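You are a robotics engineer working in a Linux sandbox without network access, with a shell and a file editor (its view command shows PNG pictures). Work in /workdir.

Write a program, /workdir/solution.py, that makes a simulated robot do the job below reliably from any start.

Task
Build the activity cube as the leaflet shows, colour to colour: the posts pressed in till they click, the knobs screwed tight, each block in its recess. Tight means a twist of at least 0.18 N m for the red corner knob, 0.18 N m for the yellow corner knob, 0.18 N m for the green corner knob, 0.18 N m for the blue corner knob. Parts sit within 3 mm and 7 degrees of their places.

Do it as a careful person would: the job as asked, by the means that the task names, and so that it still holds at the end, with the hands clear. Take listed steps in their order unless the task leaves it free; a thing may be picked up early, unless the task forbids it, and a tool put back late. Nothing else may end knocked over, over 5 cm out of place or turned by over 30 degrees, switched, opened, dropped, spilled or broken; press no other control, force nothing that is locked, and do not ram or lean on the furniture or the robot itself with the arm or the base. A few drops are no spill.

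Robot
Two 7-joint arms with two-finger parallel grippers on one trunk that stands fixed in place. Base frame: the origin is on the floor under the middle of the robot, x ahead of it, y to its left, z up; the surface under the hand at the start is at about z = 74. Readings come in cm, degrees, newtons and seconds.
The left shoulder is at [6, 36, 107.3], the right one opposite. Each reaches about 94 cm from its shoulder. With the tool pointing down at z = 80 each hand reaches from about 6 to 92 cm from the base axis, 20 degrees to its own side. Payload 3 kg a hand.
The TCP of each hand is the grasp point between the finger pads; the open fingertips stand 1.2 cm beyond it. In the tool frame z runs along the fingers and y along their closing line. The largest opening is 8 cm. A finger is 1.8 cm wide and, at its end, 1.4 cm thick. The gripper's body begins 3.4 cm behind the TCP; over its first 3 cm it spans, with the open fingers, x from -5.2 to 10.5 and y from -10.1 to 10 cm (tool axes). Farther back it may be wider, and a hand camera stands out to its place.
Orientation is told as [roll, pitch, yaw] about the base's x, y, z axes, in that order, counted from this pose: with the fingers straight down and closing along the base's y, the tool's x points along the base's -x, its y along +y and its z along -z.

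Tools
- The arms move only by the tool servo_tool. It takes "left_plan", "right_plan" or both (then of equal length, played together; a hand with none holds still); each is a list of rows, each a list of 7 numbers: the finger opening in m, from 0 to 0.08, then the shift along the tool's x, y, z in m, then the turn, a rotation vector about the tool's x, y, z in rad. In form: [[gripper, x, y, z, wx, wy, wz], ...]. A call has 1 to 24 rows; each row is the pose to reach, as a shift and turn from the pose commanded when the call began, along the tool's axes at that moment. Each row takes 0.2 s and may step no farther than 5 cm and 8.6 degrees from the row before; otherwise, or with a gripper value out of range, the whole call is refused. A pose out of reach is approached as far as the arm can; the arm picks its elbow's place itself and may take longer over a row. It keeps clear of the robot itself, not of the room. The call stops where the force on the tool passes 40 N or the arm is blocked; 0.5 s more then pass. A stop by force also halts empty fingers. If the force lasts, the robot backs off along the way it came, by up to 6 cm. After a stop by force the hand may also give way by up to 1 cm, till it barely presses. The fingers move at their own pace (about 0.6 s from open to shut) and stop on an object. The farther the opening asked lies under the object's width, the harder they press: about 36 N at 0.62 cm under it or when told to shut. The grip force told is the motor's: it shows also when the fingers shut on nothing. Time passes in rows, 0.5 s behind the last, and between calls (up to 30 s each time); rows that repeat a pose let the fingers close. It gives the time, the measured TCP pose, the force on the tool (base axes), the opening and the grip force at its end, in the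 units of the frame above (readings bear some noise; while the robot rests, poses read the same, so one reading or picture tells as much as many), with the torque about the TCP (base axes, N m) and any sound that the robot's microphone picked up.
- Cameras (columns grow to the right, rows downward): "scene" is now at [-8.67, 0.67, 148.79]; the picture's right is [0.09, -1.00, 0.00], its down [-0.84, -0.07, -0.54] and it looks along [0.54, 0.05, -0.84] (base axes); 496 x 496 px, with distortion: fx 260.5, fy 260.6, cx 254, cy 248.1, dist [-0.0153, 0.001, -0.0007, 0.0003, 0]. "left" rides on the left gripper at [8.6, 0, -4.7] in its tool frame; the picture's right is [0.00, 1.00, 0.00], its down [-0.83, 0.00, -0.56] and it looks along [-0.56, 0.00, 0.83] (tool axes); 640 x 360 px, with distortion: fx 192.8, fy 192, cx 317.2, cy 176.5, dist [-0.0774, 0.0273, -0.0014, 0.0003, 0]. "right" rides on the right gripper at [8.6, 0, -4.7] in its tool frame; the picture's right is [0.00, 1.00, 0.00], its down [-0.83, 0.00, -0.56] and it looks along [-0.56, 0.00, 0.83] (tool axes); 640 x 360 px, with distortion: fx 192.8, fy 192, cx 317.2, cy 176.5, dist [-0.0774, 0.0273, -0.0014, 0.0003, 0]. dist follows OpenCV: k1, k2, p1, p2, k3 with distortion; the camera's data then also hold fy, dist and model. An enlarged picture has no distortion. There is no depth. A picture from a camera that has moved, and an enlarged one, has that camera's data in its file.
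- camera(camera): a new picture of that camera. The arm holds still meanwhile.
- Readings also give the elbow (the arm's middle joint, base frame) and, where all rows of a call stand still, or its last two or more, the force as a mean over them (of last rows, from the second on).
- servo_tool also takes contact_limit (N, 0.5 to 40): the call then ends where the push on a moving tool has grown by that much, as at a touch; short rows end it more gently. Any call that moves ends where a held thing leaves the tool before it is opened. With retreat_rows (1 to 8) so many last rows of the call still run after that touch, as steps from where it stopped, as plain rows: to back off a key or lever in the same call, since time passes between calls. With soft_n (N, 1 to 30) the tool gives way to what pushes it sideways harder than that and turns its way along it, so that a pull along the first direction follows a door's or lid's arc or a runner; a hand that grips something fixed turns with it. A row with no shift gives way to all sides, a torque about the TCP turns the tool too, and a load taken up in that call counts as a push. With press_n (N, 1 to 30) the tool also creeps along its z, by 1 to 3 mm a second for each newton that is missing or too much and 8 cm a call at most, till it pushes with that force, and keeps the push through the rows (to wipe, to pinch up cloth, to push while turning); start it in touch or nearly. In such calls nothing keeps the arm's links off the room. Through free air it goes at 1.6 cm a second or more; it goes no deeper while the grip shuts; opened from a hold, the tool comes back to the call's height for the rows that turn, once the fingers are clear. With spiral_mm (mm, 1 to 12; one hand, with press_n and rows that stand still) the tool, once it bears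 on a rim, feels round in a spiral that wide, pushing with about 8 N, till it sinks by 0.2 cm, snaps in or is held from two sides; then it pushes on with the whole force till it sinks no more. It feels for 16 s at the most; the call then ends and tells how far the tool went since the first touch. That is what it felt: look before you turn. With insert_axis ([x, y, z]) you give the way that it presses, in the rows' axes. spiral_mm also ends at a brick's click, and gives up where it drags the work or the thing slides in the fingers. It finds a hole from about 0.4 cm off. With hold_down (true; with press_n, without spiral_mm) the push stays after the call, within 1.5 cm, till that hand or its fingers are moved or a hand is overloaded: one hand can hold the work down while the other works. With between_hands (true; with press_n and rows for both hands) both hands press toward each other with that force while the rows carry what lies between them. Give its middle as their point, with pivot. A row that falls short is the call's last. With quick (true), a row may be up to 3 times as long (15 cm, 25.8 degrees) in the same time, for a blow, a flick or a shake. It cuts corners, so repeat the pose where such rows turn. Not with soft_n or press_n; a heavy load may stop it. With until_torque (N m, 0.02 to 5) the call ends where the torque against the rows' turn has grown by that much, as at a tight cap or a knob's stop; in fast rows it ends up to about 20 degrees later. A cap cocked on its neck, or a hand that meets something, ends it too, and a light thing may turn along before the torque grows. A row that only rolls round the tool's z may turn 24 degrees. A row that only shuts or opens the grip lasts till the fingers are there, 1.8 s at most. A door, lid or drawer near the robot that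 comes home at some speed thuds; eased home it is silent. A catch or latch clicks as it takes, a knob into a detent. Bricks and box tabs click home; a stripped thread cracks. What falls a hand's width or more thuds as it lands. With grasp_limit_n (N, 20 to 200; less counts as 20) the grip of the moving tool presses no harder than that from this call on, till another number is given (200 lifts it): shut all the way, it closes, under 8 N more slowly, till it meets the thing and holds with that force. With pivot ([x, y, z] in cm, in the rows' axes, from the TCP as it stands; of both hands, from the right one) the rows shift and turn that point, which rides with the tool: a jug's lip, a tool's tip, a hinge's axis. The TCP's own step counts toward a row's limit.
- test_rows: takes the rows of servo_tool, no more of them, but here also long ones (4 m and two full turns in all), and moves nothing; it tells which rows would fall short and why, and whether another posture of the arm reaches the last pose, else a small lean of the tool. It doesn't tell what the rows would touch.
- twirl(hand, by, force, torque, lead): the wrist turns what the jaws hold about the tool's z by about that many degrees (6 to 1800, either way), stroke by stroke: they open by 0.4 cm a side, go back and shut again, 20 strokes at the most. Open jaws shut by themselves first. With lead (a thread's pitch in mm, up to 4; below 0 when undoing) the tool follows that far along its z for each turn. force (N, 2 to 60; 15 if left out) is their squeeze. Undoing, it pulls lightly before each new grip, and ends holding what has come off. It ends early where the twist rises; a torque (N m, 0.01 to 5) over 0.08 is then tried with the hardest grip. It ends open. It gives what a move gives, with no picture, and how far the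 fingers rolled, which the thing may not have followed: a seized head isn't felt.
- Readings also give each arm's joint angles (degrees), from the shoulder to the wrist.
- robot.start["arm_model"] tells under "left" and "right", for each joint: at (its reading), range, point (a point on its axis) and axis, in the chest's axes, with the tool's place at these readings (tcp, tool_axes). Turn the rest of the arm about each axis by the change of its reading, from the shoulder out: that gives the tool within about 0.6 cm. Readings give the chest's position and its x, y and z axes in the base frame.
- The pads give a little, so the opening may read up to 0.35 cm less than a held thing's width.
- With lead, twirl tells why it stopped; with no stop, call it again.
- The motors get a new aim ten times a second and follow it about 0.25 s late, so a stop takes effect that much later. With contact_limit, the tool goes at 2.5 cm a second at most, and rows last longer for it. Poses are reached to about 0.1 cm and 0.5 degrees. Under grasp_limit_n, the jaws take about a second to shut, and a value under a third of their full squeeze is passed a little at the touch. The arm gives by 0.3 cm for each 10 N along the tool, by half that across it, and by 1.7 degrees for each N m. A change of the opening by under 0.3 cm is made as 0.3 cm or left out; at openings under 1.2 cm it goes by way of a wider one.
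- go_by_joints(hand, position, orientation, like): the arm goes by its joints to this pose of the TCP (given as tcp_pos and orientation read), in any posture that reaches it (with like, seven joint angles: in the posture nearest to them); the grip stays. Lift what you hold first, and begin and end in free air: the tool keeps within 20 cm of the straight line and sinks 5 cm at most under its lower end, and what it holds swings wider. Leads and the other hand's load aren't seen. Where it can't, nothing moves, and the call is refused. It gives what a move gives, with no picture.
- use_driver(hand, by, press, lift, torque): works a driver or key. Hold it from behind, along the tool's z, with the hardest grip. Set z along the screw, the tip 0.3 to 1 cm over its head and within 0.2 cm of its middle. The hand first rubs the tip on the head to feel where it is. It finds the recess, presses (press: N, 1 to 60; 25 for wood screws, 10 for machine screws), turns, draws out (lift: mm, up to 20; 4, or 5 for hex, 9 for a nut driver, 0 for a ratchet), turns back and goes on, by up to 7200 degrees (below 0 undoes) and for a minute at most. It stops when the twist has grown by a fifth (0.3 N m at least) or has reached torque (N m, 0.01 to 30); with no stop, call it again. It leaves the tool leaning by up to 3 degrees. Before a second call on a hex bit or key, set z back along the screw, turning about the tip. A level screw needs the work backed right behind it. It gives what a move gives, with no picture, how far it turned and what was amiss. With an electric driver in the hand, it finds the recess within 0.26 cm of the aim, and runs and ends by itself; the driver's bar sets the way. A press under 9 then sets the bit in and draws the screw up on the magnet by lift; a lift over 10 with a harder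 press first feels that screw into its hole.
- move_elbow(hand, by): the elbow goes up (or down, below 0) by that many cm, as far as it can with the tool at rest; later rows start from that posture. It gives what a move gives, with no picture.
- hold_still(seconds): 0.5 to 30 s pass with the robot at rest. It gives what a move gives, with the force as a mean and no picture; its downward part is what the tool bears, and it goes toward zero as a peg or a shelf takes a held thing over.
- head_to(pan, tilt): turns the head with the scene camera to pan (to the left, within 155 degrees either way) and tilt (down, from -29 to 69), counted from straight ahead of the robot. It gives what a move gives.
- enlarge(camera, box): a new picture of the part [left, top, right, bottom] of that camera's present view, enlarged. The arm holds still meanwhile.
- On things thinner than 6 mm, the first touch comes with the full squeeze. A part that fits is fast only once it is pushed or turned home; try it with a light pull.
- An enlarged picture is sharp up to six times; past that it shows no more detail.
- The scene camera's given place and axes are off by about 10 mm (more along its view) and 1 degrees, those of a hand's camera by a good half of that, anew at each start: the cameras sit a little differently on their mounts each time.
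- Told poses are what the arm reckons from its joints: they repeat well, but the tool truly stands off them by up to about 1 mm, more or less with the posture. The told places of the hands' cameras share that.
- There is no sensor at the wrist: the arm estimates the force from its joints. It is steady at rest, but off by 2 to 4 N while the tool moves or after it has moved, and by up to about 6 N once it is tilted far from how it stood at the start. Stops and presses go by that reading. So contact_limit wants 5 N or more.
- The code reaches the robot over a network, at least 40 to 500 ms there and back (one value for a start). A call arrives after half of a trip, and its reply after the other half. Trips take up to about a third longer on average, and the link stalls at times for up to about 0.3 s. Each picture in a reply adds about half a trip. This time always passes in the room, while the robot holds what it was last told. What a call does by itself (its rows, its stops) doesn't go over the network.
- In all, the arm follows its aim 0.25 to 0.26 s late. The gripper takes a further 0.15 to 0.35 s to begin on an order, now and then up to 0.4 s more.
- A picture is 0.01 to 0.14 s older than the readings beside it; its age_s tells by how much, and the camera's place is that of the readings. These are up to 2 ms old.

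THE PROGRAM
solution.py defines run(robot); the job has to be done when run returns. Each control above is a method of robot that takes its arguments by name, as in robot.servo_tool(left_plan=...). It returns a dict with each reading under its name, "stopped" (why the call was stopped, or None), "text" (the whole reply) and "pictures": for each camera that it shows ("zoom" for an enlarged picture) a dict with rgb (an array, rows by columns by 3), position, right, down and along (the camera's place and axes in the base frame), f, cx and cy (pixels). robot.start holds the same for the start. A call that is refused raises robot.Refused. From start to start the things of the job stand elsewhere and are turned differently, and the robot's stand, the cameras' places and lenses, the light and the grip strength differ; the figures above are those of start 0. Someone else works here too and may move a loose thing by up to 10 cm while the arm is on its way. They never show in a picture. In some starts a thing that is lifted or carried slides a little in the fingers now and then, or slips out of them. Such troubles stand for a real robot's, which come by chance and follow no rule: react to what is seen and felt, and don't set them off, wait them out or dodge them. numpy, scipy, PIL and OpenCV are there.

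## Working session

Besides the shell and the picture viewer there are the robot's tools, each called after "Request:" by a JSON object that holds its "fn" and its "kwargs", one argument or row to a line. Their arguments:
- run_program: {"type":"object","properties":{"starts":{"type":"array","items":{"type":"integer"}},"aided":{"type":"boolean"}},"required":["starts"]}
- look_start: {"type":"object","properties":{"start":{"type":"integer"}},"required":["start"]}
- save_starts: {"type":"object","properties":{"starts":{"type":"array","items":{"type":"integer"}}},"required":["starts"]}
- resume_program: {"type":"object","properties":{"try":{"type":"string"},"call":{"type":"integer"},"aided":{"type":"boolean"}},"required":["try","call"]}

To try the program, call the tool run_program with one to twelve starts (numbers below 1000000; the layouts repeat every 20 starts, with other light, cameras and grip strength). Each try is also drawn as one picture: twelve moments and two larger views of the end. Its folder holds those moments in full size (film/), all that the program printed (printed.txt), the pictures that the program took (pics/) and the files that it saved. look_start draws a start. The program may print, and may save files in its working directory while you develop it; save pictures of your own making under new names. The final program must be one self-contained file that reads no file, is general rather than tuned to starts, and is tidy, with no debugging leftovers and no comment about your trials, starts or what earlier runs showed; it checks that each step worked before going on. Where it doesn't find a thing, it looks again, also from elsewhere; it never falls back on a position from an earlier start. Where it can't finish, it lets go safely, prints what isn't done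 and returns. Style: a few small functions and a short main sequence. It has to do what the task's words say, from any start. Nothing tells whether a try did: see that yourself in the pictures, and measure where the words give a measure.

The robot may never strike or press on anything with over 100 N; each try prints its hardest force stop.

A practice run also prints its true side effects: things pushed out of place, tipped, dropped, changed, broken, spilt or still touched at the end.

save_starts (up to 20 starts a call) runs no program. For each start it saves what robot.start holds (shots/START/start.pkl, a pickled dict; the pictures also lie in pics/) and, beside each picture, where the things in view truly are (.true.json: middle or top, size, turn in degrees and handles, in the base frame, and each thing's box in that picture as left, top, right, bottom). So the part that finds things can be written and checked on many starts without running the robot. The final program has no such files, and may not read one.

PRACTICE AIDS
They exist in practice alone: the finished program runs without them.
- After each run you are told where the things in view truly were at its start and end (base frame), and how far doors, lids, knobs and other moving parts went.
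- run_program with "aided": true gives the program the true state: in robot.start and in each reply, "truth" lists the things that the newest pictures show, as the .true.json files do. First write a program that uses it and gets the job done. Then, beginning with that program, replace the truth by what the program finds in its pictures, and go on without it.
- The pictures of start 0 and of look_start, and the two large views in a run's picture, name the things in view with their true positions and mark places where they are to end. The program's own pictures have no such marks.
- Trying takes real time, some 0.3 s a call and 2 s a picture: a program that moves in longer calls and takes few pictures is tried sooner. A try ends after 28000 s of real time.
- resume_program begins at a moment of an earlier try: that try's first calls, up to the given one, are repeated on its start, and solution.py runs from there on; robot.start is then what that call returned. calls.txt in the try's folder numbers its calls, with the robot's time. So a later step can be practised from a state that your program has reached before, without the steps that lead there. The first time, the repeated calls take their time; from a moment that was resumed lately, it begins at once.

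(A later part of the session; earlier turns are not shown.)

Request:
{"fn": "run_program", "kwargs": {
  "starts": [0,1,2,3,4,5,6,7,8,9,20,21],
  "aided": true
}}

```text
start 0: the program ran to its end; ended at 93 s after 47 calls; force stops 0; side effects: wj raindrop panel on the floor; wj heart panel on the floor; picture: runs/029_start0/film.png
truly, at the start (base frame, cm): cube base middle [44.6, 6.8, 75.0], turned -90.0 degrees; orange sun panel middle [46.9, -17.8, 78.6], turned -90.0 degrees; purple star panel middle [34.5, -17.8, 78.6], turned -90.0 degrees; teal raindrop panel middle [53.1, -17.8, 78.6], turned -90.0 degrees; pink heart panel middle [40.7, -17.8, 78.6], turned -90.0 degrees; cube lid middle [47.2, 33.3, 76.4], turned -92.0 degrees; red round block middle [33.2, 30.8, 75.9], turned -92.0 degrees; blue square block middle [33.5, 42.4, 75.9], turned -92.0 degrees; green triangle block middle [33.1, 37.1, 75.9], turned -62.0 degrees; yellow hexagon block middle [33.0, 25.0, 75.9], turned -92.0 degrees; red corner post middle [40.7, -28.3, 80.4], turned -90.0 degrees; red corner knob middle [46.9, -34.1, 75.4], turned -135.0 degrees; yellow corner post middle [53.1, -28.3, 80.4], turned -90.0 degrees; yellow corner knob middle [34.5, -34.1, 75.4], turned -135.0 degrees; green corner post middle [34.5, -28.3, 80.4], turned -90.0 degrees; green corner knob middle [53.1, -34.1, 75.4], turned -135.0 degrees
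truly, at the end (base frame, cm): cube base middle [44.6, 6.8, 75.0], turned -90.0 degrees; orange sun panel middle [46.9, -17.8, 78.6], turned -90.0 degrees; purple star panel middle [28.9, -17.0, 75.5], turned -94.0 degrees; teal raindrop panel middle [30.4, -98.3, 6.1], turned -141.0 degrees; pink heart panel middle [24.9, -84.6, 0.3], turned -85.0 degrees; cube lid middle [47.2, 33.3, 76.4], turned -92.0 degrees; red round block middle [33.2, 30.8, 75.9], turned -92.0 degrees; blue square block middle [33.5, 42.4, 75.9], turned -92.0 degrees; green triangle block middle [33.1, 37.1, 75.9], turned -62.0 degrees; yellow hexagon block middle [33.0, 25.0, 75.9], turned -92.0 degrees; red corner post middle [40.7, -28.3, 80.4], turned -90.0 degrees; red corner knob middle [46.9, -34.1, 75.4], turned -135.0 degrees; yellow corner post middle [53.1, -28.3, 80.4], turned -90.0 degrees; yellow corner knob middle [34.5, -34.1, 75.4], turned -135.0 degrees; green corner post middle [28.2, -28.3, 76.1], turned -90.0 degrees; green corner knob middle [53.1, -34.1, 75.4], turned -135.0 degrees
purple panel k 2 rel 6 [0.  0.2 0. ] -90.0 0 [74.4, 82.8]
purple panel k 2 rel 4 [-5.6  0.6 -3.1] -94.0 105 [74.0, 77.0]
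no blue post
green post k 0 rel 6 [-6.3  0.  -4.3] -90.0 107 [73.3, 78.9]

start 1: the program ran to its end; ended at 167 s after 83 calls; force stops 0; side effects: wj heart panel on the floor; picture: runs/029_start1/film.png
truly, at the start (base frame, cm): cube base middle [55.0, 2.1, 75.0], turned -86.0 degrees; orange sun panel middle [56.8, -20.9, 78.6], turned -90.0 degrees; purple star panel middle [44.4, -20.9, 78.6], turned -90.0 degrees; teal raindrop panel middle [63.0, -20.9, 78.6], turned -90.0 degrees; pink heart panel middle [50.6, -20.9, 78.6], turned -90.0 degrees; cube lid middle [57.9, 29.0, 76.4], turned -90.0 degrees; red round block middle [44.0, 26.2, 75.9], turned -90.0 degrees; blue square block middle [44.0, 37.8, 75.9], turned -90.0 degrees; green triangle block middle [43.7, 32.5, 75.9], turned -60.0 degrees; yellow hexagon block middle [43.9, 20.4, 75.9], turned -90.0 degrees; red corner post middle [50.6, -31.4, 80.4], turned -90.0 degrees; red corner knob middle [56.8, -37.2, 75.4], turned -135.0 degrees; yellow corner post middle [63.0, -31.4, 80.4], turned -90.0 degrees; yellow corner knob middle [44.4, -37.2, 75.4], turned -135.0 degrees; green corner post middle [44.4, -31.4, 80.4], turned -90.0 degrees; green corner knob middle [63.0, -37.2, 75.4], turned -135.0 degrees
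truly, at the end (base frame, cm): cube base middle [55.0, 2.1, 75.0], turned -86.0 degrees; orange sun panel middle [56.8, -20.9, 78.6], turned -90.0 degrees; purple star panel middle [44.6, -19.2, 80.1], turned -88.0 degrees; teal raindrop panel middle [63.0, -20.9, 78.6], turned -90.0 degrees; pink heart panel middle [22.9, -86.6, 0.3], turned -91.0 degrees; cube lid middle [57.9, 29.0, 76.4], turned -90.0 degrees; red round block middle [44.0, 26.2, 75.9], turned -90.0 degrees; blue square block middle [44.0, 37.8, 75.9], turned -90.0 degrees; green triangle block middle [43.7, 32.5, 75.9], turned -60.0 degrees; yellow hexagon block middle [43.9, 20.4, 75.9], turned -90.0 degrees; red corner post middle [50.6, -31.4, 80.4], turned -90.0 degrees; red corner knob middle [56.8, -37.2, 75.4], turned -135.0 degrees; yellow corner post middle [63.0, -31.4, 80.4], turned -90.0 degrees; yellow corner knob middle [44.4, -37.2, 75.4], turned -135.0 degrees; green corner post middle [37.5, -30.1, 76.0], turned -107.0 degrees; green corner knob middle [63.0, -37.2, 75.4], turned -135.0 degrees
teal panel k 1 rel 6 [-0.1  0.1  0. ] -90.0 0 [74.4, 82.8]
teal panel k 1 rel 3 [0.1 0.  0. ] -90.0 0 [74.4, 82.8]
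teal panel k 1 rel 6 [ 0.  -0.2  0. ] -90.0 0 [74.4, 82.8]
teal panel k 1 rel 2 [0.  0.1 0. ] -90.0 0 [74.4, 82.8]
purple panel k 1 rel 7 [0.2 1.7 1.5] -88.0 16 [74.4, 85.7]
no blue post
green post k 0 rel 4 [0. 0. 0.] -89.0 0 [74.4, 86.5]
green post k 0 rel 3 [0. 0. 0.] -90.0 0 [74.4, 86.5]
green post k 0 rel 7 [-6.9  1.3 -4.4] -107.0 104 [73.4, 78.6]

start 2: the program ran to its end; ended at 145 s after 78 calls; force stops 0; side effects: wj yellow post on the floor; wj green post on the floor; wj heart panel on the floor; picture: runs/029_start2/film.png
truly, at the start (base frame, cm): cube base middle [55.4, 7.8, 75.0], turned -90.0 degrees; orange sun panel middle [57.5, -14.2, 78.6], turned -90.0 degrees; purple star panel middle [45.1, -14.2, 78.6], turned -90.0 degrees; teal raindrop panel middle [63.7, -14.2, 78.6], turned -90.0 degrees; pink heart panel middle [51.3, -14.2, 78.6], turned -90.0 degrees; cube lid middle [58.0, 34.3, 76.4], turned -90.0 degrees; red round block middle [44.1, 31.4, 75.9], turned -90.0 degrees; blue square block middle [44.1, 43.0, 75.9], turned -90.0 degrees; green triangle block middle [43.8, 37.7, 75.9], turned -60.0 degrees; yellow hexagon block middle [44.1, 25.6, 75.9], turned -90.0 degrees; red corner post middle [51.3, -24.7, 80.4], turned -90.0 degrees; red corner knob middle [57.5, -30.5, 75.4], turned -135.0 degrees; yellow corner post middle [63.7, -24.7, 80.4], turned -90.0 degrees; yellow corner knob middle [45.1, -30.5, 75.4], turned -135.0 degrees; green corner post middle [45.1, -24.7, 80.4], turned -90.0 degrees; green corner knob middle [63.7, -30.5, 75.4], turned -135.0 degrees
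truly, at the end (base frame, cm): cube base middle [55.4, 7.8, 75.0], turned -90.0 degrees; orange sun panel middle [57.3, -14.2, 78.6], turned -90.0 degrees; purple star panel middle [45.1, -14.2, 78.6], turned -90.0 degrees; teal raindrop panel middle [60.8, -14.3, 79.7], turned -90.0 degrees; pink heart panel middle [23.3, -84.9, 0.3], turned -90.0 degrees; cube lid middle [58.0, 34.3, 76.4], turned -90.0 degrees; red round block middle [44.1, 31.4, 75.9], turned -90.0 degrees; blue square block middle [44.1, 43.0, 75.9], turned -90.0 degrees; green triangle block middle [43.8, 37.7, 75.9], turned -60.0 degrees; yellow hexagon block middle [44.1, 25.6, 75.9], turned -90.0 degrees; red corner post middle [51.2, -24.7, 80.4], turned -90.0 degrees; red corner knob middle [57.5, -30.5, 75.4], turned -135.0 degrees; yellow corner post middle [20.5, -78.6, 1.7], turned -67.0 degrees; yellow corner knob middle [45.1, -30.5, 75.4], turned -135.0 degrees; green corner post middle [26.7, -76.3, 1.1], turned 62.0 degrees; green corner knob middle [63.7, -30.5, 75.4], turned -135.0 degrees
teal panel k 1 rel 7 [0. 0. 0.] -90.0 0 [74.4, 82.8]
teal panel k 1 rel 4 [-2.9 -0.1  1.1] -90.0 48 [76.6, 82.7]
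no blue post
red post k 3 rel 6 [0.  0.  0.1] -90.0 0 [74.4, 86.5]
red post k 3 rel 8 [-0.1  0.  -0.1] -90.0 0 [74.4, 86.5]
red post k 3 rel 2 [0.1 0.  0. ] -90.0 0 [74.4, 86.5]
red post k 3 rel 4 [-0.1  0.   0. ] -90.0 0 [74.4, 86.5]

start 3: the program crashed; ended at 57 s after 27 calls; force stops 0; side effects: wj raindrop panel on the floor; wj heart panel on the floor; picture: runs/029_start3/film.png
truly, at the start (base frame, cm): cube base middle [62.2, 3.8, 75.0], turned -91.0 degrees; orange sun panel middle [64.5, -21.3, 78.6], turned -90.0 degrees; purple star panel middle [52.1, -21.3, 78.6], turned -90.0 degrees; teal raindrop panel middle [70.7, -21.3, 78.6], turned -90.0 degrees; pink heart panel middle [58.3, -21.3, 78.6], turned -90.0 degrees; cube lid middle [64.8, 30.1, 76.4], turned -90.0 degrees; red round block middle [50.8, 27.3, 75.9], turned -90.0 degrees; blue square block middle [50.9, 38.9, 75.9], turned -90.0 degrees; green triangle block middle [50.6, 33.5, 75.9], turned -60.0 degrees; yellow hexagon block middle [50.8, 21.5, 75.9], turned -90.0 degrees; red corner post middle [58.3, -31.8, 80.4], turned -90.0 degrees; red corner knob middle [64.5, -37.6, 75.4], turned -135.0 degrees; yellow corner post middle [70.7, -31.8, 80.4], turned -90.0 degrees; yellow corner knob middle [52.1, -37.6, 75.4], turned -135.0 degrees; green corner post middle [52.1, -31.8, 80.4], turned -90.0 degrees; green corner knob middle [70.7, -37.6, 75.4], turned -135.0 degrees
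truly, at the end (base frame, cm): cube base middle [62.2, 3.8, 75.0], turned -91.0 degrees; orange sun panel middle [64.5, -21.3, 78.6], turned -90.0 degrees; purple star panel middle [52.1, -21.2, 78.6], turned -91.0 degrees; teal raindrop panel middle [35.6, -83.8, 0.3], turned -84.0 degrees; pink heart panel middle [22.2, -84.8, 0.3], turned -91.0 degrees; cube lid middle [64.8, 30.1, 76.4], turned -90.0 degrees; red round block middle [50.8, 27.3, 75.9], turned -90.0 degrees; blue square block middle [50.9, 38.9, 75.9], turned -90.0 degrees; green triangle block middle [50.6, 33.5, 75.9], turned -60.0 degrees; yellow hexagon block middle [50.8, 21.5, 75.9], turned -90.0 degrees; red corner post middle [58.3, -31.8, 80.4], turned -90.0 degrees; red corner knob middle [64.5, -37.6, 75.4], turned -135.0 degrees; yellow corner post middle [70.7, -31.8, 80.4], turned -90.0 degrees; yellow corner knob middle [52.1, -37.6, 75.4], turned -135.0 degrees; green corner post middle [52.1, -31.8, 80.4], turned -90.0 degrees; green corner knob middle [70.7, -37.6, 75.4], turned -135.0 degrees
Traceback (most recent call last):
  File "/workdir/drop.py", line 37, in run
    def run(robot): main(robot)
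                    ~~~~^^^^^^^
  File "/workdir/drop.py", line 25, in main
    a.go(frame(z=15)@a.pose); a.go(tool(30,-85,97,yaw_of(a.pose))); a.grip(4); break
    ~~~~^^^^^^^^^^^^^^^^^^^^
  File "/workdir/cube.py", line 458, in go
    require(not stopped or "contact_limit" in options, "the arm was stopped on its way: " + stopped)
    ~~~~~~~^^^^^^^^^^^^^^^^^^^^^^^^^^^^^^^^^^^^^^^^^^^^^^^^^^^^^^^^^^^^^^^^^^^^^^^^^^^^^^^^^^^^^^^^^
  File "/workdir/cube.py", line 23, in require
    raise Setback(trouble)
cube.Setback: the arm was stopped on its way: stopped in row 4 (right hand): the held thing left the tool; the commanded pose is now the measured one

start 4: the program ran to its end; ended at 296 s after 160 calls; force stops 0; side effects: wj star panel on the floor; wj raindrop panel on the floor; wj heart panel on the floor; picture: runs/029_start4/film.png
truly, at the start (base frame, cm): cube base middle [59.0, -2.8, 75.0], turned -90.0 degrees; orange sun panel middle [60.2, -24.5, 78.6], turned -90.0 degrees; purple star panel middle [47.8, -24.6, 78.6], turned -90.0 degrees; teal raindrop panel middle [66.4, -24.5, 78.6], turned -90.0 degrees; pink heart panel middle [54.0, -24.6, 78.6], turned -90.0 degrees; cube lid middle [61.5, 26.3, 76.4], turned -94.0 degrees; red round block middle [47.4, 24.3, 75.9], turned -94.0 degrees; blue square block middle [48.2, 35.9, 75.9], turned -94.0 degrees; green triangle block middle [47.6, 30.6, 75.9], turned -64.0 degrees; yellow hexagon block middle [47.0, 18.5, 75.9], turned -94.0 degrees; red corner post middle [54.1, -35.1, 80.4], turned -90.0 degrees; red corner knob middle [60.3, -40.8, 75.4], turned -135.0 degrees; yellow corner post middle [66.5, -35.0, 80.4], turned -90.0 degrees; yellow corner knob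 middle [47.9, -40.9, 75.4], turned -135.0 degrees; green corner post middle [47.9, -35.1, 80.4], turned -90.0 degrees; green corner knob middle [66.5, -40.8, 75.4], turned -135.0 degrees
truly, at the end (base frame, cm): cube base middle [59.0, -2.8, 75.0], turned -90.0 degrees; orange sun panel middle [60.1, -24.4, 78.6], turned -89.0 degrees; purple star panel middle [26.4, -85.0, 1.5], turned -89.0 degrees; teal raindrop panel middle [23.3, -84.9, 0.9], turned -90.0 degrees; pink heart panel middle [22.6, -85.0, 0.3], turned -90.0 degrees; cube lid middle [61.5, 26.3, 76.4], turned -94.0 degrees; red round block middle [47.4, 24.3, 75.9], turned -94.0 degrees; blue square block middle [48.2, 35.9, 75.9], turned -94.0 degrees; green triangle block middle [47.6, 30.6, 75.9], turned -64.0 degrees; yellow hexagon block middle [47.0, 18.5, 75.9], turned -94.0 degrees; red corner post middle [54.0, -35.0, 80.4], turned -89.0 degrees; red corner knob middle [60.2, -40.8, 75.4], turned -135.0 degrees; yellow corner post middle [66.4, -35.0, 80.4], turned -90.0 degrees; yellow corner knob middle [47.8, -40.9, 75.4], turned -135.0 degrees; green corner post middle [47.8, -35.0, 80.4], turned -91.0 degrees; green corner knob middle [66.4, -40.8, 75.4], turned -135.0 degrees
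orange panel k 3 rel 4 [0. 0. 0.] -90.0 0 [74.4, 82.8]
orange panel k 3 rel 2 [0. 0. 0.] -90.0 0 [74.4, 82.8]
orange panel k 3 rel 8 [-0.1  0.1  0. ] -90.0 0 [74.4, 82.8]
orange panel k 3 rel 6 [0. 0. 0.] -89.0 0 [74.4, 82.8]
no blue post
green post k 1 rel 4 [-0.1  0.   0. ] -90.0 0 [74.4, 86.5]
green post k 1 rel 7 [-0.1  0.   0. ] -91.0 0 [74.4, 86.5]
green post k 1 rel 8 [0.1 0.1 0. ] -90.0 0 [74.4, 86.5]
green post k 1 rel 4 [0. 0. 0.] -91.0 0 [74.4, 86.5]
yellow post k 1 rel 2 [-0.1  0.   0.1] -90.0 0 [74.4, 86.5]
yellow post k 1 rel 7 [-0.1  0.  -0.1] -90.0 0 [74.4, 86.5]
yellow post k 1 rel 7 [0.  0.  0.1] -89.0 0 [74.4, 86.5]
yellow post k 1 rel 4 [ 0.1  0.  -0.1] -90.0 0 [74.4, 86.5]
red post k 1 rel 4 [-0.2  0.1  0. ] -88.0 0 [74.4, 86.5]
red post k 1 rel 7 [ 0.  -0.1  0. ] -90.0 0 [74.4, 86.5]
red post k 1 rel 3 [0.1 0.1 0. ] -90.0 0 [74.4, 86.5]
red post k 1 rel 2 [0. 0. 0.] -89.0 0 [74.4, 86.5]

start 5: the program crashed; ended at 62 s after 27 calls; force stops 0; side effects: wj raindrop panel on the floor; wj heart panel on the floor; picture: runs/029_start5/film.png
truly, at the start (base frame, cm): cube base middle [59.0, 11.3, 75.0], turned -90.0 degrees; orange sun panel middle [60.8, -10.5, 78.6], turned -90.0 degrees; purple star panel middle [48.4, -10.4, 78.6], turned -90.0 degrees; teal raindrop panel middle [67.0, -10.5, 78.6], turned -90.0 degrees; pink heart panel middle [54.6, -10.5, 78.6], turned -90.0 degrees; cube lid middle [61.5, 37.8, 76.4], turned -90.0 degrees; red round block middle [47.6, 34.9, 75.9], turned -90.0 degrees; blue square block middle [47.6, 46.5, 75.9], turned -90.0 degrees; green triangle block middle [47.3, 41.2, 75.9], turned -60.0 degrees; yellow hexagon block middle [47.6, 29.1, 75.9], turned -90.0 degrees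; red corner post middle [54.5, -21.0, 80.4], turned -90.0 degrees; red corner knob middle [60.7, -26.8, 75.4], turned -135.0 degrees; yellow corner post middle [66.9, -21.0, 80.4], turned -90.0 degrees; yellow corner knob middle [48.3, -26.7, 75.4], turned -135.0 degrees; green corner post middle [48.3, -20.9, 80.4], turned -90.0 degrees; green corner knob middle [66.9, -26.8, 75.4], turned -135.0 degrees
truly, at the end (base frame, cm): cube base middle [59.0, 11.3, 75.0], turned -90.0 degrees; orange sun panel middle [60.7, -10.5, 78.6], turned -90.0 degrees; purple star panel middle [48.3, -10.5, 78.6], turned -90.0 degrees; teal raindrop panel middle [23.9, -84.9, 0.3], turned -90.0 degrees; pink heart panel middle [37.4, -83.9, 0.3], turned -95.0 degrees; cube lid middle [61.5, 37.8, 76.4], turned -90.0 degrees; red round block middle [47.6, 34.9, 75.9], turned -90.0 degrees; blue square block middle [47.6, 46.5, 75.9], turned -90.0 degrees; green triangle block middle [47.3, 41.2, 75.9], turned -60.0 degrees; yellow hexagon block middle [47.6, 29.1, 75.9], turned -90.0 degrees; red corner post middle [54.5, -21.0, 80.4], turned -90.0 degrees; red corner knob middle [60.7, -26.8, 75.4], turned -135.0 degrees; yellow corner post middle [66.9, -21.0, 80.4], turned -90.0 degrees; yellow corner knob middle [48.3, -26.7, 75.4], turned -135.0 degrees; green corner post middle [48.3, -20.9, 80.4], turned -90.0 degrees; green corner knob middle [66.9, -26.8, 75.4], turned -135.0 degrees
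Traceback (most recent call last):
  File "/workdir/drop.py", line 37, in run
    def run(robot): main(robot)
                    ~~~~^^^^^^^
  File "/workdir/drop.py", line 25, in main
    a.go(frame(z=15)@a.pose); a.go(tool(30,-85,97,yaw_of(a.pose))); a.grip(4); break
    ~~~~^^^^^^^^^^^^^^^^^^^^
  File "/workdir/cube.py", line 458, in go
    require(not stopped or "contact_limit" in options, "the arm was stopped on its way: " + stopped)
    ~~~~~~~^^^^^^^^^^^^^^^^^^^^^^^^^^^^^^^^^^^^^^^^^^^^^^^^^^^^^^^^^^^^^^^^^^^^^^^^^^^^^^^^^^^^^^^^^
  File "/workdir/cube.py", line 23, in require
    raise Setback(trouble)
cube.Setback: the arm was stopped on its way: stopped in row 3 (right hand): the held thing left the tool; the commanded pose is now the measured one

start 6: the program ran to its end; ended at 76 s after 38 calls; force stops 0; side effects: wj green post on the floor; wj heart panel on the floor; picture: runs/029_start6/film.png
truly, at the start (base frame, cm): cube base middle [59.5, 0.6, 75.0], turned -84.0 degrees; orange sun panel middle [61.0, -24.8, 78.6], turned -90.0 degrees; purple star panel middle [48.6, -24.8, 78.6], turned -90.0 degrees; teal raindrop panel middle [67.2, -24.8, 78.6], turned -90.0 degrees; pink heart panel middle [54.8, -24.8, 78.6], turned -90.0 degrees; cube lid middle [61.5, 27.5, 76.4], turned -89.0 degrees; red round block middle [47.6, 24.3, 75.9], turned -89.0 degrees; blue square block middle [47.4, 35.9, 75.9], turned -89.0 degrees; green triangle block middle [47.2, 30.5, 75.9], turned -59.0 degrees; yellow hexagon block middle [47.7, 18.5, 75.9], turned -89.0 degrees; red corner post middle [54.8, -35.3, 80.4], turned -90.0 degrees; red corner knob middle [61.0, -41.1, 75.4], turned -135.0 degrees; yellow corner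 post middle [67.2, -35.3, 80.4], turned -90.0 degrees; yellow corner knob middle [48.6, -41.1, 75.4], turned -135.0 degrees; green corner post middle [48.6, -35.3, 80.4], turned -90.0 degrees; green corner knob middle [67.2, -41.1, 75.4], turned -135.0 degrees
truly, at the end (base frame, cm): cube base middle [59.5, 0.6, 75.0], turned -84.0 degrees; orange sun panel middle [61.0, -24.8, 78.6], turned -90.0 degrees; purple star panel middle [48.6, -24.8, 78.6], turned -90.0 degrees; teal raindrop panel middle [70.6, -24.9, 76.3], turned -84.0 degrees; pink heart panel middle [29.8, -71.6, 6.1], turned 1.0 degrees; cube lid middle [61.5, 27.5, 76.4], turned -89.0 degrees; red round block middle [47.6, 24.3, 75.9], turned -89.0 degrees; blue square block middle [47.4, 35.9, 75.9], turned -89.0 degrees; green triangle block middle [47.2, 30.5, 75.9], turned -59.0 degrees; yellow hexagon block middle [47.7, 18.5, 75.9], turned -89.0 degrees; red corner post middle [54.8, -35.3, 80.4], turned -90.0 degrees; red corner knob middle [61.0, -41.1, 75.4], turned -135.0 degrees; yellow corner post middle [64.2, -35.3, 80.5], turned -90.0 degrees; yellow corner knob middle [48.6, -41.1, 75.4], turned -135.0 degrees; green corner post middle [25.9, -89.3, 1.1], turned 106.0 degrees; green corner knob middle [67.2, -41.1, 75.4], turned -135.0 degrees
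teal panel k 1 rel 6 [ 3.4 -0.1 -2.3] -84.0 113 [74.1, 78.5]
no blue post
yellow post k 2 rel 8 [-3.   0.   0.1] -90.0 35 [74.9, 86.1]

start 7: the program ran to its end; ended at 328 s after 175 calls; force stops 0; side effects: none; picture: runs/029_start7/film.png
truly, at the start (base frame, cm): cube base middle [60.6, 3.3, 75.0], turned -66.0 degrees; orange sun panel middle [64.6, -21.3, 78.6], turned -90.0 degrees; purple star panel middle [52.2, -21.3, 78.6], turned -90.0 degrees; teal raindrop panel middle [70.8, -21.3, 78.6], turned -90.0 degrees; pink heart panel middle [58.4, -21.3, 78.6], turned -90.0 degrees; cube lid middle [64.9, 30.7, 76.4], turned -92.0 degrees; red round block middle [50.9, 28.1, 75.9], turned -92.0 degrees; blue square block middle [51.2, 39.7, 75.9], turned -92.0 degrees; green triangle block middle [50.8, 34.4, 75.9], turned -62.0 degrees; yellow hexagon block middle [50.7, 22.3, 75.9], turned -92.0 degrees; red corner post middle [58.4, -31.8, 80.4], turned -90.0 degrees; red corner knob middle [64.6, -37.6, 75.4], turned -135.0 degrees; yellow corner post middle [70.8, -31.8, 80.4], turned -90.0 degrees; yellow corner knob middle [52.2, -37.6, 75.4], turned -135.0 degrees; green corner post middle [52.2, -31.8, 80.4], turned -90.0 degrees; green corner knob middle [70.8, -37.6, 75.4], turned -135.0 degrees
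truly, at the end (base frame, cm): cube base middle [60.6, 3.3, 75.0], turned -66.0 degrees; orange sun panel middle [64.4, -21.3, 78.6], turned -90.0 degrees; purple star panel middle [52.2, -21.3, 78.6], turned -90.0 degrees; teal raindrop panel middle [67.9, -20.9, 79.7], turned -90.0 degrees; pink heart panel middle [58.3, -21.3, 78.6], turned -90.0 degrees; cube lid middle [64.9, 30.7, 76.4], turned -92.0 degrees; red round block middle [50.9, 28.1, 75.9], turned -92.0 degrees; blue square block middle [51.2, 39.7, 75.9], turned -92.0 degrees; green triangle block middle [50.8, 34.4, 75.9], turned -62.0 degrees; yellow hexagon block middle [50.7, 22.3, 75.9], turned -92.0 degrees; red corner post middle [58.4, -31.8, 80.4], turned -90.0 degrees; red corner knob middle [64.6, -37.6, 75.4], turned -135.0 degrees; yellow corner post middle [70.8, -31.8, 80.4], turned -90.0 degrees; yellow corner knob middle [52.2, -37.6, 75.4], turned -135.0 degrees; green corner post middle [52.2, -31.7, 80.4], turned -90.0 degrees; green corner knob middle [70.8, -37.6, 75.4], turned -135.0 degrees
pink panel k 0 rel 3 [0. 0. 0.] -90.0 0 [74.4, 82.8]
pink panel k 0 rel 3 [0. 0. 0.] -90.0 0 [74.4, 82.8]
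pink panel k 0 rel 4 [ 0.  -0.1  0. ] -90.0 0 [74.4, 82.8]
pink panel k 0 rel 3 [0. 0. 0.] -90.0 0 [74.4, 82.8]
teal panel k 0 rel 8 [0.  0.1 0. ] -90.0 0 [74.4, 82.8]
teal panel k 0 rel 3 [0. 0. 0.] -90.0 0 [74.4, 82.8]
teal panel k 0 rel 7 [0.  0.4 0. ] -90.0 0 [74.4, 82.8]
teal panel k 0 rel 8 [-2.9 -0.1  1.1] -90.0 48 [76.6, 82.7]
no blue post
green post k 0 rel 8 [-0.1  0.   0. ] -90.0 0 [74.4, 86.5]
green post k 0 rel 6 [0.1 0.  0. ] -90.0 0 [74.4, 86.5]
green post k 0 rel 3 [0. 0. 0.] -90.0 0 [74.4, 86.5]
green post k 0 rel 8 [0.  0.1 0. ] -90.0 0 [74.4, 86.5]
yellow post k 0 rel 5 [-0.1  0.   0. ] -90.0 0 [74.4, 86.5]
yellow post k 0 rel 8 [0.1 0.  0. ] -90.0 0 [74.4, 86.5]
yellow post k 0 rel 5 [0. 0. 0.] -92.0 0 [74.4, 86.5]
yellow post k 0 rel 8 [0. 0. 0.] -90.0 0 [74.4, 86.5]
red post k 0 rel 2 [-0.1  0.1  0. ] -89.0 0 [74.4, 86.5]
red post k 0 rel 8 [ 0.1 -0.1  0. ] -90.0 0 [74.4, 86.5]
red post k 0 rel 7 [0. 0. 0.] -90.0 0 [74.4, 86.5]
red post k 0 rel 2 [0. 0. 0.] -90.0 0 [74.4, 86.5]

start 8: the program ran to its end; ended at 224 s after 110 calls; force stops 0; side effects: wj yellow post on the floor; wj green post on the floor; wj star panel on the floor; wj raindrop panel on the floor; wj heart panel on the floor; picture: runs/029_start8/film.png
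truly, at the start (base frame, cm): cube base middle [62.4, 8.0, 75.0], turned -95.0 degrees; orange sun panel middle [64.6, -14.2, 78.6], turned -90.0 degrees; purple star panel middle [52.2, -14.2, 78.6], turned -90.0 degrees; teal raindrop panel middle [70.8, -14.2, 78.6], turned -90.0 degrees; pink heart panel middle [58.4, -14.2, 78.6], turned -90.0 degrees; cube lid middle [64.6, 34.8, 76.4], turned -93.0 degrees; red round block middle [50.5, 32.5, 75.9], turned -93.0 degrees; blue square block middle [51.1, 44.1, 75.9], turned -93.0 degrees; green triangle block middle [50.6, 38.8, 75.9], turned -63.0 degrees; yellow hexagon block middle [50.3, 26.7, 75.9], turned -93.0 degrees; red corner post middle [58.4, -24.7, 80.4], turned -90.0 degrees; red corner knob middle [64.6, -30.5, 75.4], turned -135.0 degrees; yellow corner post middle [70.8, -24.7, 80.4], turned -90.0 degrees; yellow corner knob middle [52.2, -30.5, 75.4], turned -135.0 degrees; green corner post middle [52.2, -24.7, 80.4], turned -90.0 degrees; green corner knob middle [70.8, -30.5, 75.4], turned -135.0 degrees
truly, at the end (base frame, cm): cube base middle [62.4, 8.0, 75.0], turned -95.0 degrees; orange sun panel middle [64.3, -15.5, 78.6], turned -89.0 degrees; purple star panel middle [35.0, -85.0, 0.3], turned -90.0 degrees; teal raindrop panel middle [30.0, -71.6, 6.1], turned -175.0 degrees; pink heart panel middle [30.4, -98.5, 6.1], turned -114.0 degrees; cube lid middle [64.6, 34.8, 76.4], turned -93.0 degrees; red round block middle [50.5, 32.5, 75.9], turned -93.0 degrees; blue square block middle [51.1, 44.1, 75.9], turned -93.0 degrees; green triangle block middle [50.6, 38.8, 75.9], turned -63.0 degrees; yellow hexagon block middle [50.3, 26.7, 75.9], turned -93.0 degrees;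 red corner post middle [58.1, -24.6, 80.4], turned -90.0 degrees; red corner knob middle [64.4, -30.4, 75.4], turned -135.0 degrees; yellow corner post middle [17.1, -82.3, 1.1], turned -102.0 degrees; yellow corner knob middle [52.0, -30.5, 75.4], turned -135.0 degrees; green corner post middle [34.9, -84.5, 1.7], turned 39.0 degrees; green corner knob middle [70.6, -30.3, 75.4], turned -135.0 degrees
orange panel k 3 rel 7 [-0.1  0.2  0. ] -90.0 0 [74.4, 82.8]
orange panel k 3 rel 3 [-0.2 -1.5  0. ] -90.0 0 [74.4, 82.8]
orange panel k 3 rel 4 [0. 0. 0.] -89.0 0 [74.4, 82.8]
orange panel k 3 rel 3 [ 0.  -0.1  0. ] -89.0 0 [74.4, 82.8]
no blue post
red post k 3 rel 7 [-0.3  0.   0. ] -89.0 0 [74.4, 86.5]
red post k 3 rel 7 [0.  0.1 0. ] -90.0 0 [74.4, 86.5]
red post k 3 rel 3 [0.1 0.  0. ] -90.0 0 [74.4, 86.5]
red post k 3 rel 7 [-0.1  0.   0. ] -90.0 0 [74.4, 86.5]

start 9: the program ran to its end; ended at 89 s after 46 calls; force stops 0; side effects: wj yellow post on the floor; wj green post on the floor; picture: runs/029_start9/film.png
truly, at the start (base frame, cm): cube base middle [65.7, 5.2, 75.0], turned -90.0 degrees; orange sun panel middle [68.1, -17.8, 78.6], turned -90.0 degrees; purple star panel middle [55.7, -17.8, 78.6], turned -90.0 degrees; teal raindrop panel middle [74.3, -17.8, 78.6], turned -90.0 degrees; pink heart panel middle [61.9, -17.8, 78.6], turned -90.0 degrees; cube lid middle [68.3, 31.1, 76.4], turned -89.0 degrees; red round block middle [54.4, 28.1, 75.9], turned -89.0 degrees; blue square block middle [54.3, 39.7, 75.9], turned -89.0 degrees; green triangle block middle [54.1, 34.3, 75.9], turned -59.0 degrees; yellow hexagon block middle [54.5, 22.3, 75.9], turned -89.0 degrees; red corner post middle [61.9, -28.3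, 80.4], turned -90.0 degrees; red corner knob middle [68.1, -34.1, 75.4], turned -135.0 degrees; yellow corner post middle [74.3, -28.3, 80.4], turned -90.0 degrees; yellow corner knob middle [55.7, -34.1, 75.4], turned -135.0 degrees; green corner post middle [55.7, -28.3, 80.4], turned -90.0 degrees; green corner knob middle [74.3, -34.1, 75.4], turned -135.0 degrees
truly, at the end (base frame, cm): cube base middle [65.7, 5.2, 75.0], turned -90.0 degrees; orange sun panel middle [68.2, -17.8, 78.6], turned -90.0 degrees; purple star panel middle [55.7, -17.8, 78.6], turned -90.0 degrees; teal raindrop panel middle [74.3, -17.8, 78.6], turned -90.0 degrees; pink heart panel middle [64.8, -17.9, 79.7], turned -90.0 degrees; cube lid middle [68.3, 31.1, 76.4], turned -89.0 degrees; red round block middle [54.4, 28.1, 75.9], turned -89.0 degrees; blue square block middle [54.3, 39.7, 75.9], turned -89.0 degrees; green triangle block middle [54.1, 34.3, 75.9], turned -59.0 degrees; yellow hexagon block middle [54.5, 22.3, 75.9], turned -89.0 degrees; red corner post middle [57.0, -28.3, 77.1], turned -90.0 degrees; red corner knob middle [68.1, -34.1, 75.4], turned -135.0 degrees; yellow corner post middle [29.3, -75.2, 1.1], turned 172.0 degrees; yellow corner knob middle [55.7, -34.1, 75.4], turned -135.0 degrees; green corner post middle [37.6, -94.4, 1.1], turned 152.0 degrees; green corner knob middle [74.3, -34.1, 75.4], turned -135.0 degrees
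pink panel k 0 rel 8 [ 2.9 -0.1  1.1] -90.0 48 [76.6, 82.7]
no blue post
red post k 3 rel 3 [0. 0. 0.] -89.0 0 [74.4, 86.5]
red post k 3 rel 6 [-4.9  0.  -3.3] -90.0 90 [76.0, 78.2]

start 20: the program ran to its end; ended at 332 s after 188 calls; force stops 0; side effects: wj yellow post on the floor; wj green post on the floor; picture: runs/029_start20/film.png
truly, at the start (base frame, cm): cube base middle [44.6, 6.8, 75.0], turned -90.0 degrees; orange sun panel middle [46.9, -17.8, 78.6], turned -90.0 degrees; purple star panel middle [34.5, -17.8, 78.6], turned -90.0 degrees; teal raindrop panel middle [53.1, -17.8, 78.6], turned -90.0 degrees; pink heart panel middle [40.7, -17.8, 78.6], turned -90.0 degrees; cube lid middle [47.2, 33.3, 76.4], turned -92.0 degrees; red round block middle [33.2, 30.8, 75.9], turned -92.0 degrees; blue square block middle [33.5, 42.4, 75.9], turned -92.0 degrees; green triangle block middle [33.1, 37.1, 75.9], turned -62.0 degrees; yellow hexagon block middle [33.0, 25.0, 75.9], turned -92.0 degrees; red corner post middle [40.7, -28.3, 80.4], turned -90.0 degrees; red corner knob middle [46.9, -34.1, 75.4], turned -135.0 degrees; yellow corner post middle [53.1, -28.3, 80.4], turned -90.0 degrees; yellow corner knob middle [34.5, -34.1, 75.4], turned -135.0 degrees; green corner post middle [34.5, -28.3, 80.4], turned -90.0 degrees; green corner knob middle [53.1, -34.1, 75.4], turned -135.0 degrees
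truly, at the end (base frame, cm): cube base middle [44.6, 6.8, 75.0], turned -90.0 degrees; orange sun panel middle [46.9, -19.8, 80.0], turned -92.0 degrees; purple star panel middle [34.5, -18.2, 78.6], turned -90.0 degrees; teal raindrop panel middle [53.1, -17.8, 78.6], turned -90.0 degrees; pink heart panel middle [40.6, -17.5, 78.6], turned -90.0 degrees; cube lid middle [47.2, 33.3, 76.4], turned -92.0 degrees; red round block middle [33.2, 30.8, 75.9], turned -92.0 degrees; blue square block middle [33.5, 42.4, 75.9], turned -92.0 degrees; green triangle block middle [33.1, 37.1, 75.9], turned -62.0 degrees; yellow hexagon block middle [33.0, 25.0, 75.9], turned -92.0 degrees; red corner post middle [35.8, -28.3, 77.1], turned -90.0 degrees; red corner knob middle [46.9, -34.1, 75.4], turned -135.0 degrees; yellow corner post middle [33.3, -97.8, 1.1], turned -43.0 degrees; yellow corner knob middle [34.5, -34.1, 75.4], turned -135.0 degrees; green corner post middle [39.5, -84.8, 1.1], turned -87.0 degrees; green corner knob middle [53.1, -34.1, 75.4], turned -135.0 degrees
pink panel k 0 rel 3 [0. 0. 0.] -90.0 0 [74.4, 82.8]
pink panel k 0 rel 6 [-0.1  0.5  0. ] -90.0 0 [74.4, 82.8]
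pink panel k 0 rel 5 [ 0.1 -0.1  0. ] -90.0 0 [74.4, 82.8]
pink panel k 0 rel 5 [0. 0. 0.] -90.0 0 [74.4, 82.8]
teal panel k 0 rel 6 [0. 0. 0.] -90.0 0 [74.4, 82.8]
teal panel k 0 rel 8 [0.  0.1 0. ] -90.0 0 [74.4, 82.8]
teal panel k 0 rel 5 [0. 0. 0.] -90.0 0 [74.4, 82.8]
teal panel k 0 rel 5 [0. 0. 0.] -90.0 0 [74.4, 82.8]
purple panel k 0 rel 8 [ 0.  -0.3  0. ] -90.0 0 [74.4, 82.8]
purple panel k 0 rel 4 [ 0.  -0.1  0. ] -90.0 0 [74.4, 82.8]
purple panel k 0 rel 5 [0. 0. 0.] -90.0 0 [74.4, 82.8]
purple panel k 0 rel 4 [0.  0.1 0. ] -90.0 0 [74.4, 82.8]
orange panel k 0 rel 6 [ 0.  -0.4  0. ] -90.0 0 [74.4, 82.8]
orange panel k 0 rel 5 [ 0.  -0.1  0. ] -90.0 0 [74.4, 82.8]
orange panel k 0 rel 5 [ 0.2 -1.4  1.4] -92.0 15 [74.4, 85.7]
no blue post
red post k 3 rel 3 [0. 0. 0.] -90.0 0 [74.4, 86.5]
red post k 3 rel 8 [0. 0. 0.] -90.0 0 [74.4, 86.5]
red post k 3 rel 7 [ 0.  -0.1  0. ] -89.0 0 [74.4, 86.5]
red post k 3 rel 8 [-4.9  0.1 -3.3] -90.0 90 [76.0, 78.2]

start 21: the program ran to its end; ended at 242 s after 123 calls; force stops 0; side effects: wj raindrop panel on the floor; wj heart panel on the floor; picture: runs/029_start21/film.png
truly, at the start (base frame, cm): cube base middle [55.0, 2.1, 75.0], turned -86.0 degrees; orange sun panel middle [56.8, -20.9, 78.6], turned -90.0 degrees; purple star panel middle [44.4, -20.9, 78.6], turned -90.0 degrees; teal raindrop panel middle [63.0, -20.9, 78.6], turned -90.0 degrees; pink heart panel middle [50.6, -20.9, 78.6], turned -90.0 degrees; cube lid middle [57.9, 29.0, 76.4], turned -90.0 degrees; red round block middle [44.0, 26.2, 75.9], turned -90.0 degrees; blue square block middle [44.0, 37.8, 75.9], turned -90.0 degrees; green triangle block middle [43.7, 32.5, 75.9], turned -60.0 degrees; yellow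 hexagon block middle [43.9, 20.4, 75.9], turned -90.0 degrees; red corner post middle [50.6, -31.4, 80.4], turned -90.0 degrees; red corner knob middle [56.8, -37.2, 75.4], turned -135.0 degrees; yellow corner post middle [63.0, -31.4, 80.4], turned -90.0 degrees; yellow corner knob middle [44.4, -37.2, 75.4], turned -135.0 degrees; green corner post middle [44.4, -31.4, 80.4], turned -90.0 degrees; green corner knob middle [63.0, -37.2, 75.4], turned -135.0 degrees
truly, at the end (base frame, cm): cube base middle [55.0, 2.1, 75.0], turned -86.0 degrees; orange sun panel middle [60.9, -20.7, 77.3], turned -90.0 degrees; purple star panel middle [44.2, -21.0, 78.6], turned -89.0 degrees; teal raindrop panel middle [35.0, -72.9, 0.3], turned -130.0 degrees; pink heart panel middle [25.0, -84.8, 0.3], turned -92.0 degrees; cube lid middle [57.9, 29.0, 76.4], turned -90.0 degrees; red round block middle [44.0, 26.2, 75.9], turned -90.0 degrees; blue square block middle [44.0, 37.8, 75.9], turned -90.0 degrees; green triangle block middle [43.7, 32.5, 75.9], turned -60.0 degrees; yellow hexagon block middle [43.9, 20.4, 75.9], turned -90.0 degrees; red corner post middle [50.5, -31.4, 80.4], turned -90.0 degrees; red corner knob middle [56.8, -37.1, 75.4], turned -135.0 degrees; yellow corner post middle [59.9, -31.3, 80.5], turned -90.0 degrees; yellow corner knob middle [44.4, -37.2, 75.4], turned -135.0 degrees; green corner post middle [44.3, -31.4, 80.4], turned -91.0 degrees; green corner knob middle [63.0, -37.1, 75.4], turned -135.0 degrees
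purple panel k 2 rel 8 [0. 0. 0.] -90.0 0 [74.4, 82.8]
purple panel k 2 rel 8 [0. 0. 0.] -90.0 0 [74.4, 82.8]
purple panel k 2 rel 3 [0. 0. 0.] -89.0 0 [74.4, 82.8]
purple panel k 2 rel 6 [-0.2 -0.1  0. ] -89.0 0 [74.4, 82.8]
orange panel k 2 rel 5 [-0.1  0.3  0. ] -90.0 0 [74.4, 82.8]
orange panel k 2 rel 8 [ 4.2 -0.1 -1.3] -90.0 90 [77.0, 77.6]
no blue post
green post k 0 rel 3 [-0.1 -0.1  0. ] -90.0 0 [74.4, 86.5]
green post k 0 rel 4 [0.  0.1 0. ] -90.0 0 [74.4, 86.5]
green post k 0 rel 5 [0. 0. 0.] -90.0 0 [74.4, 86.5]
green post k 0 rel 3 [0. 0. 0.] -91.0 0 [74.4, 86.5]
yellow post k 0 rel 5 [-0.1  0.1  0. ] -90.0 0 [74.4, 86.5]
yellow post k 0 rel 7 [-3.   0.   0.1] -90.0 35 [74.9, 86.1]
```

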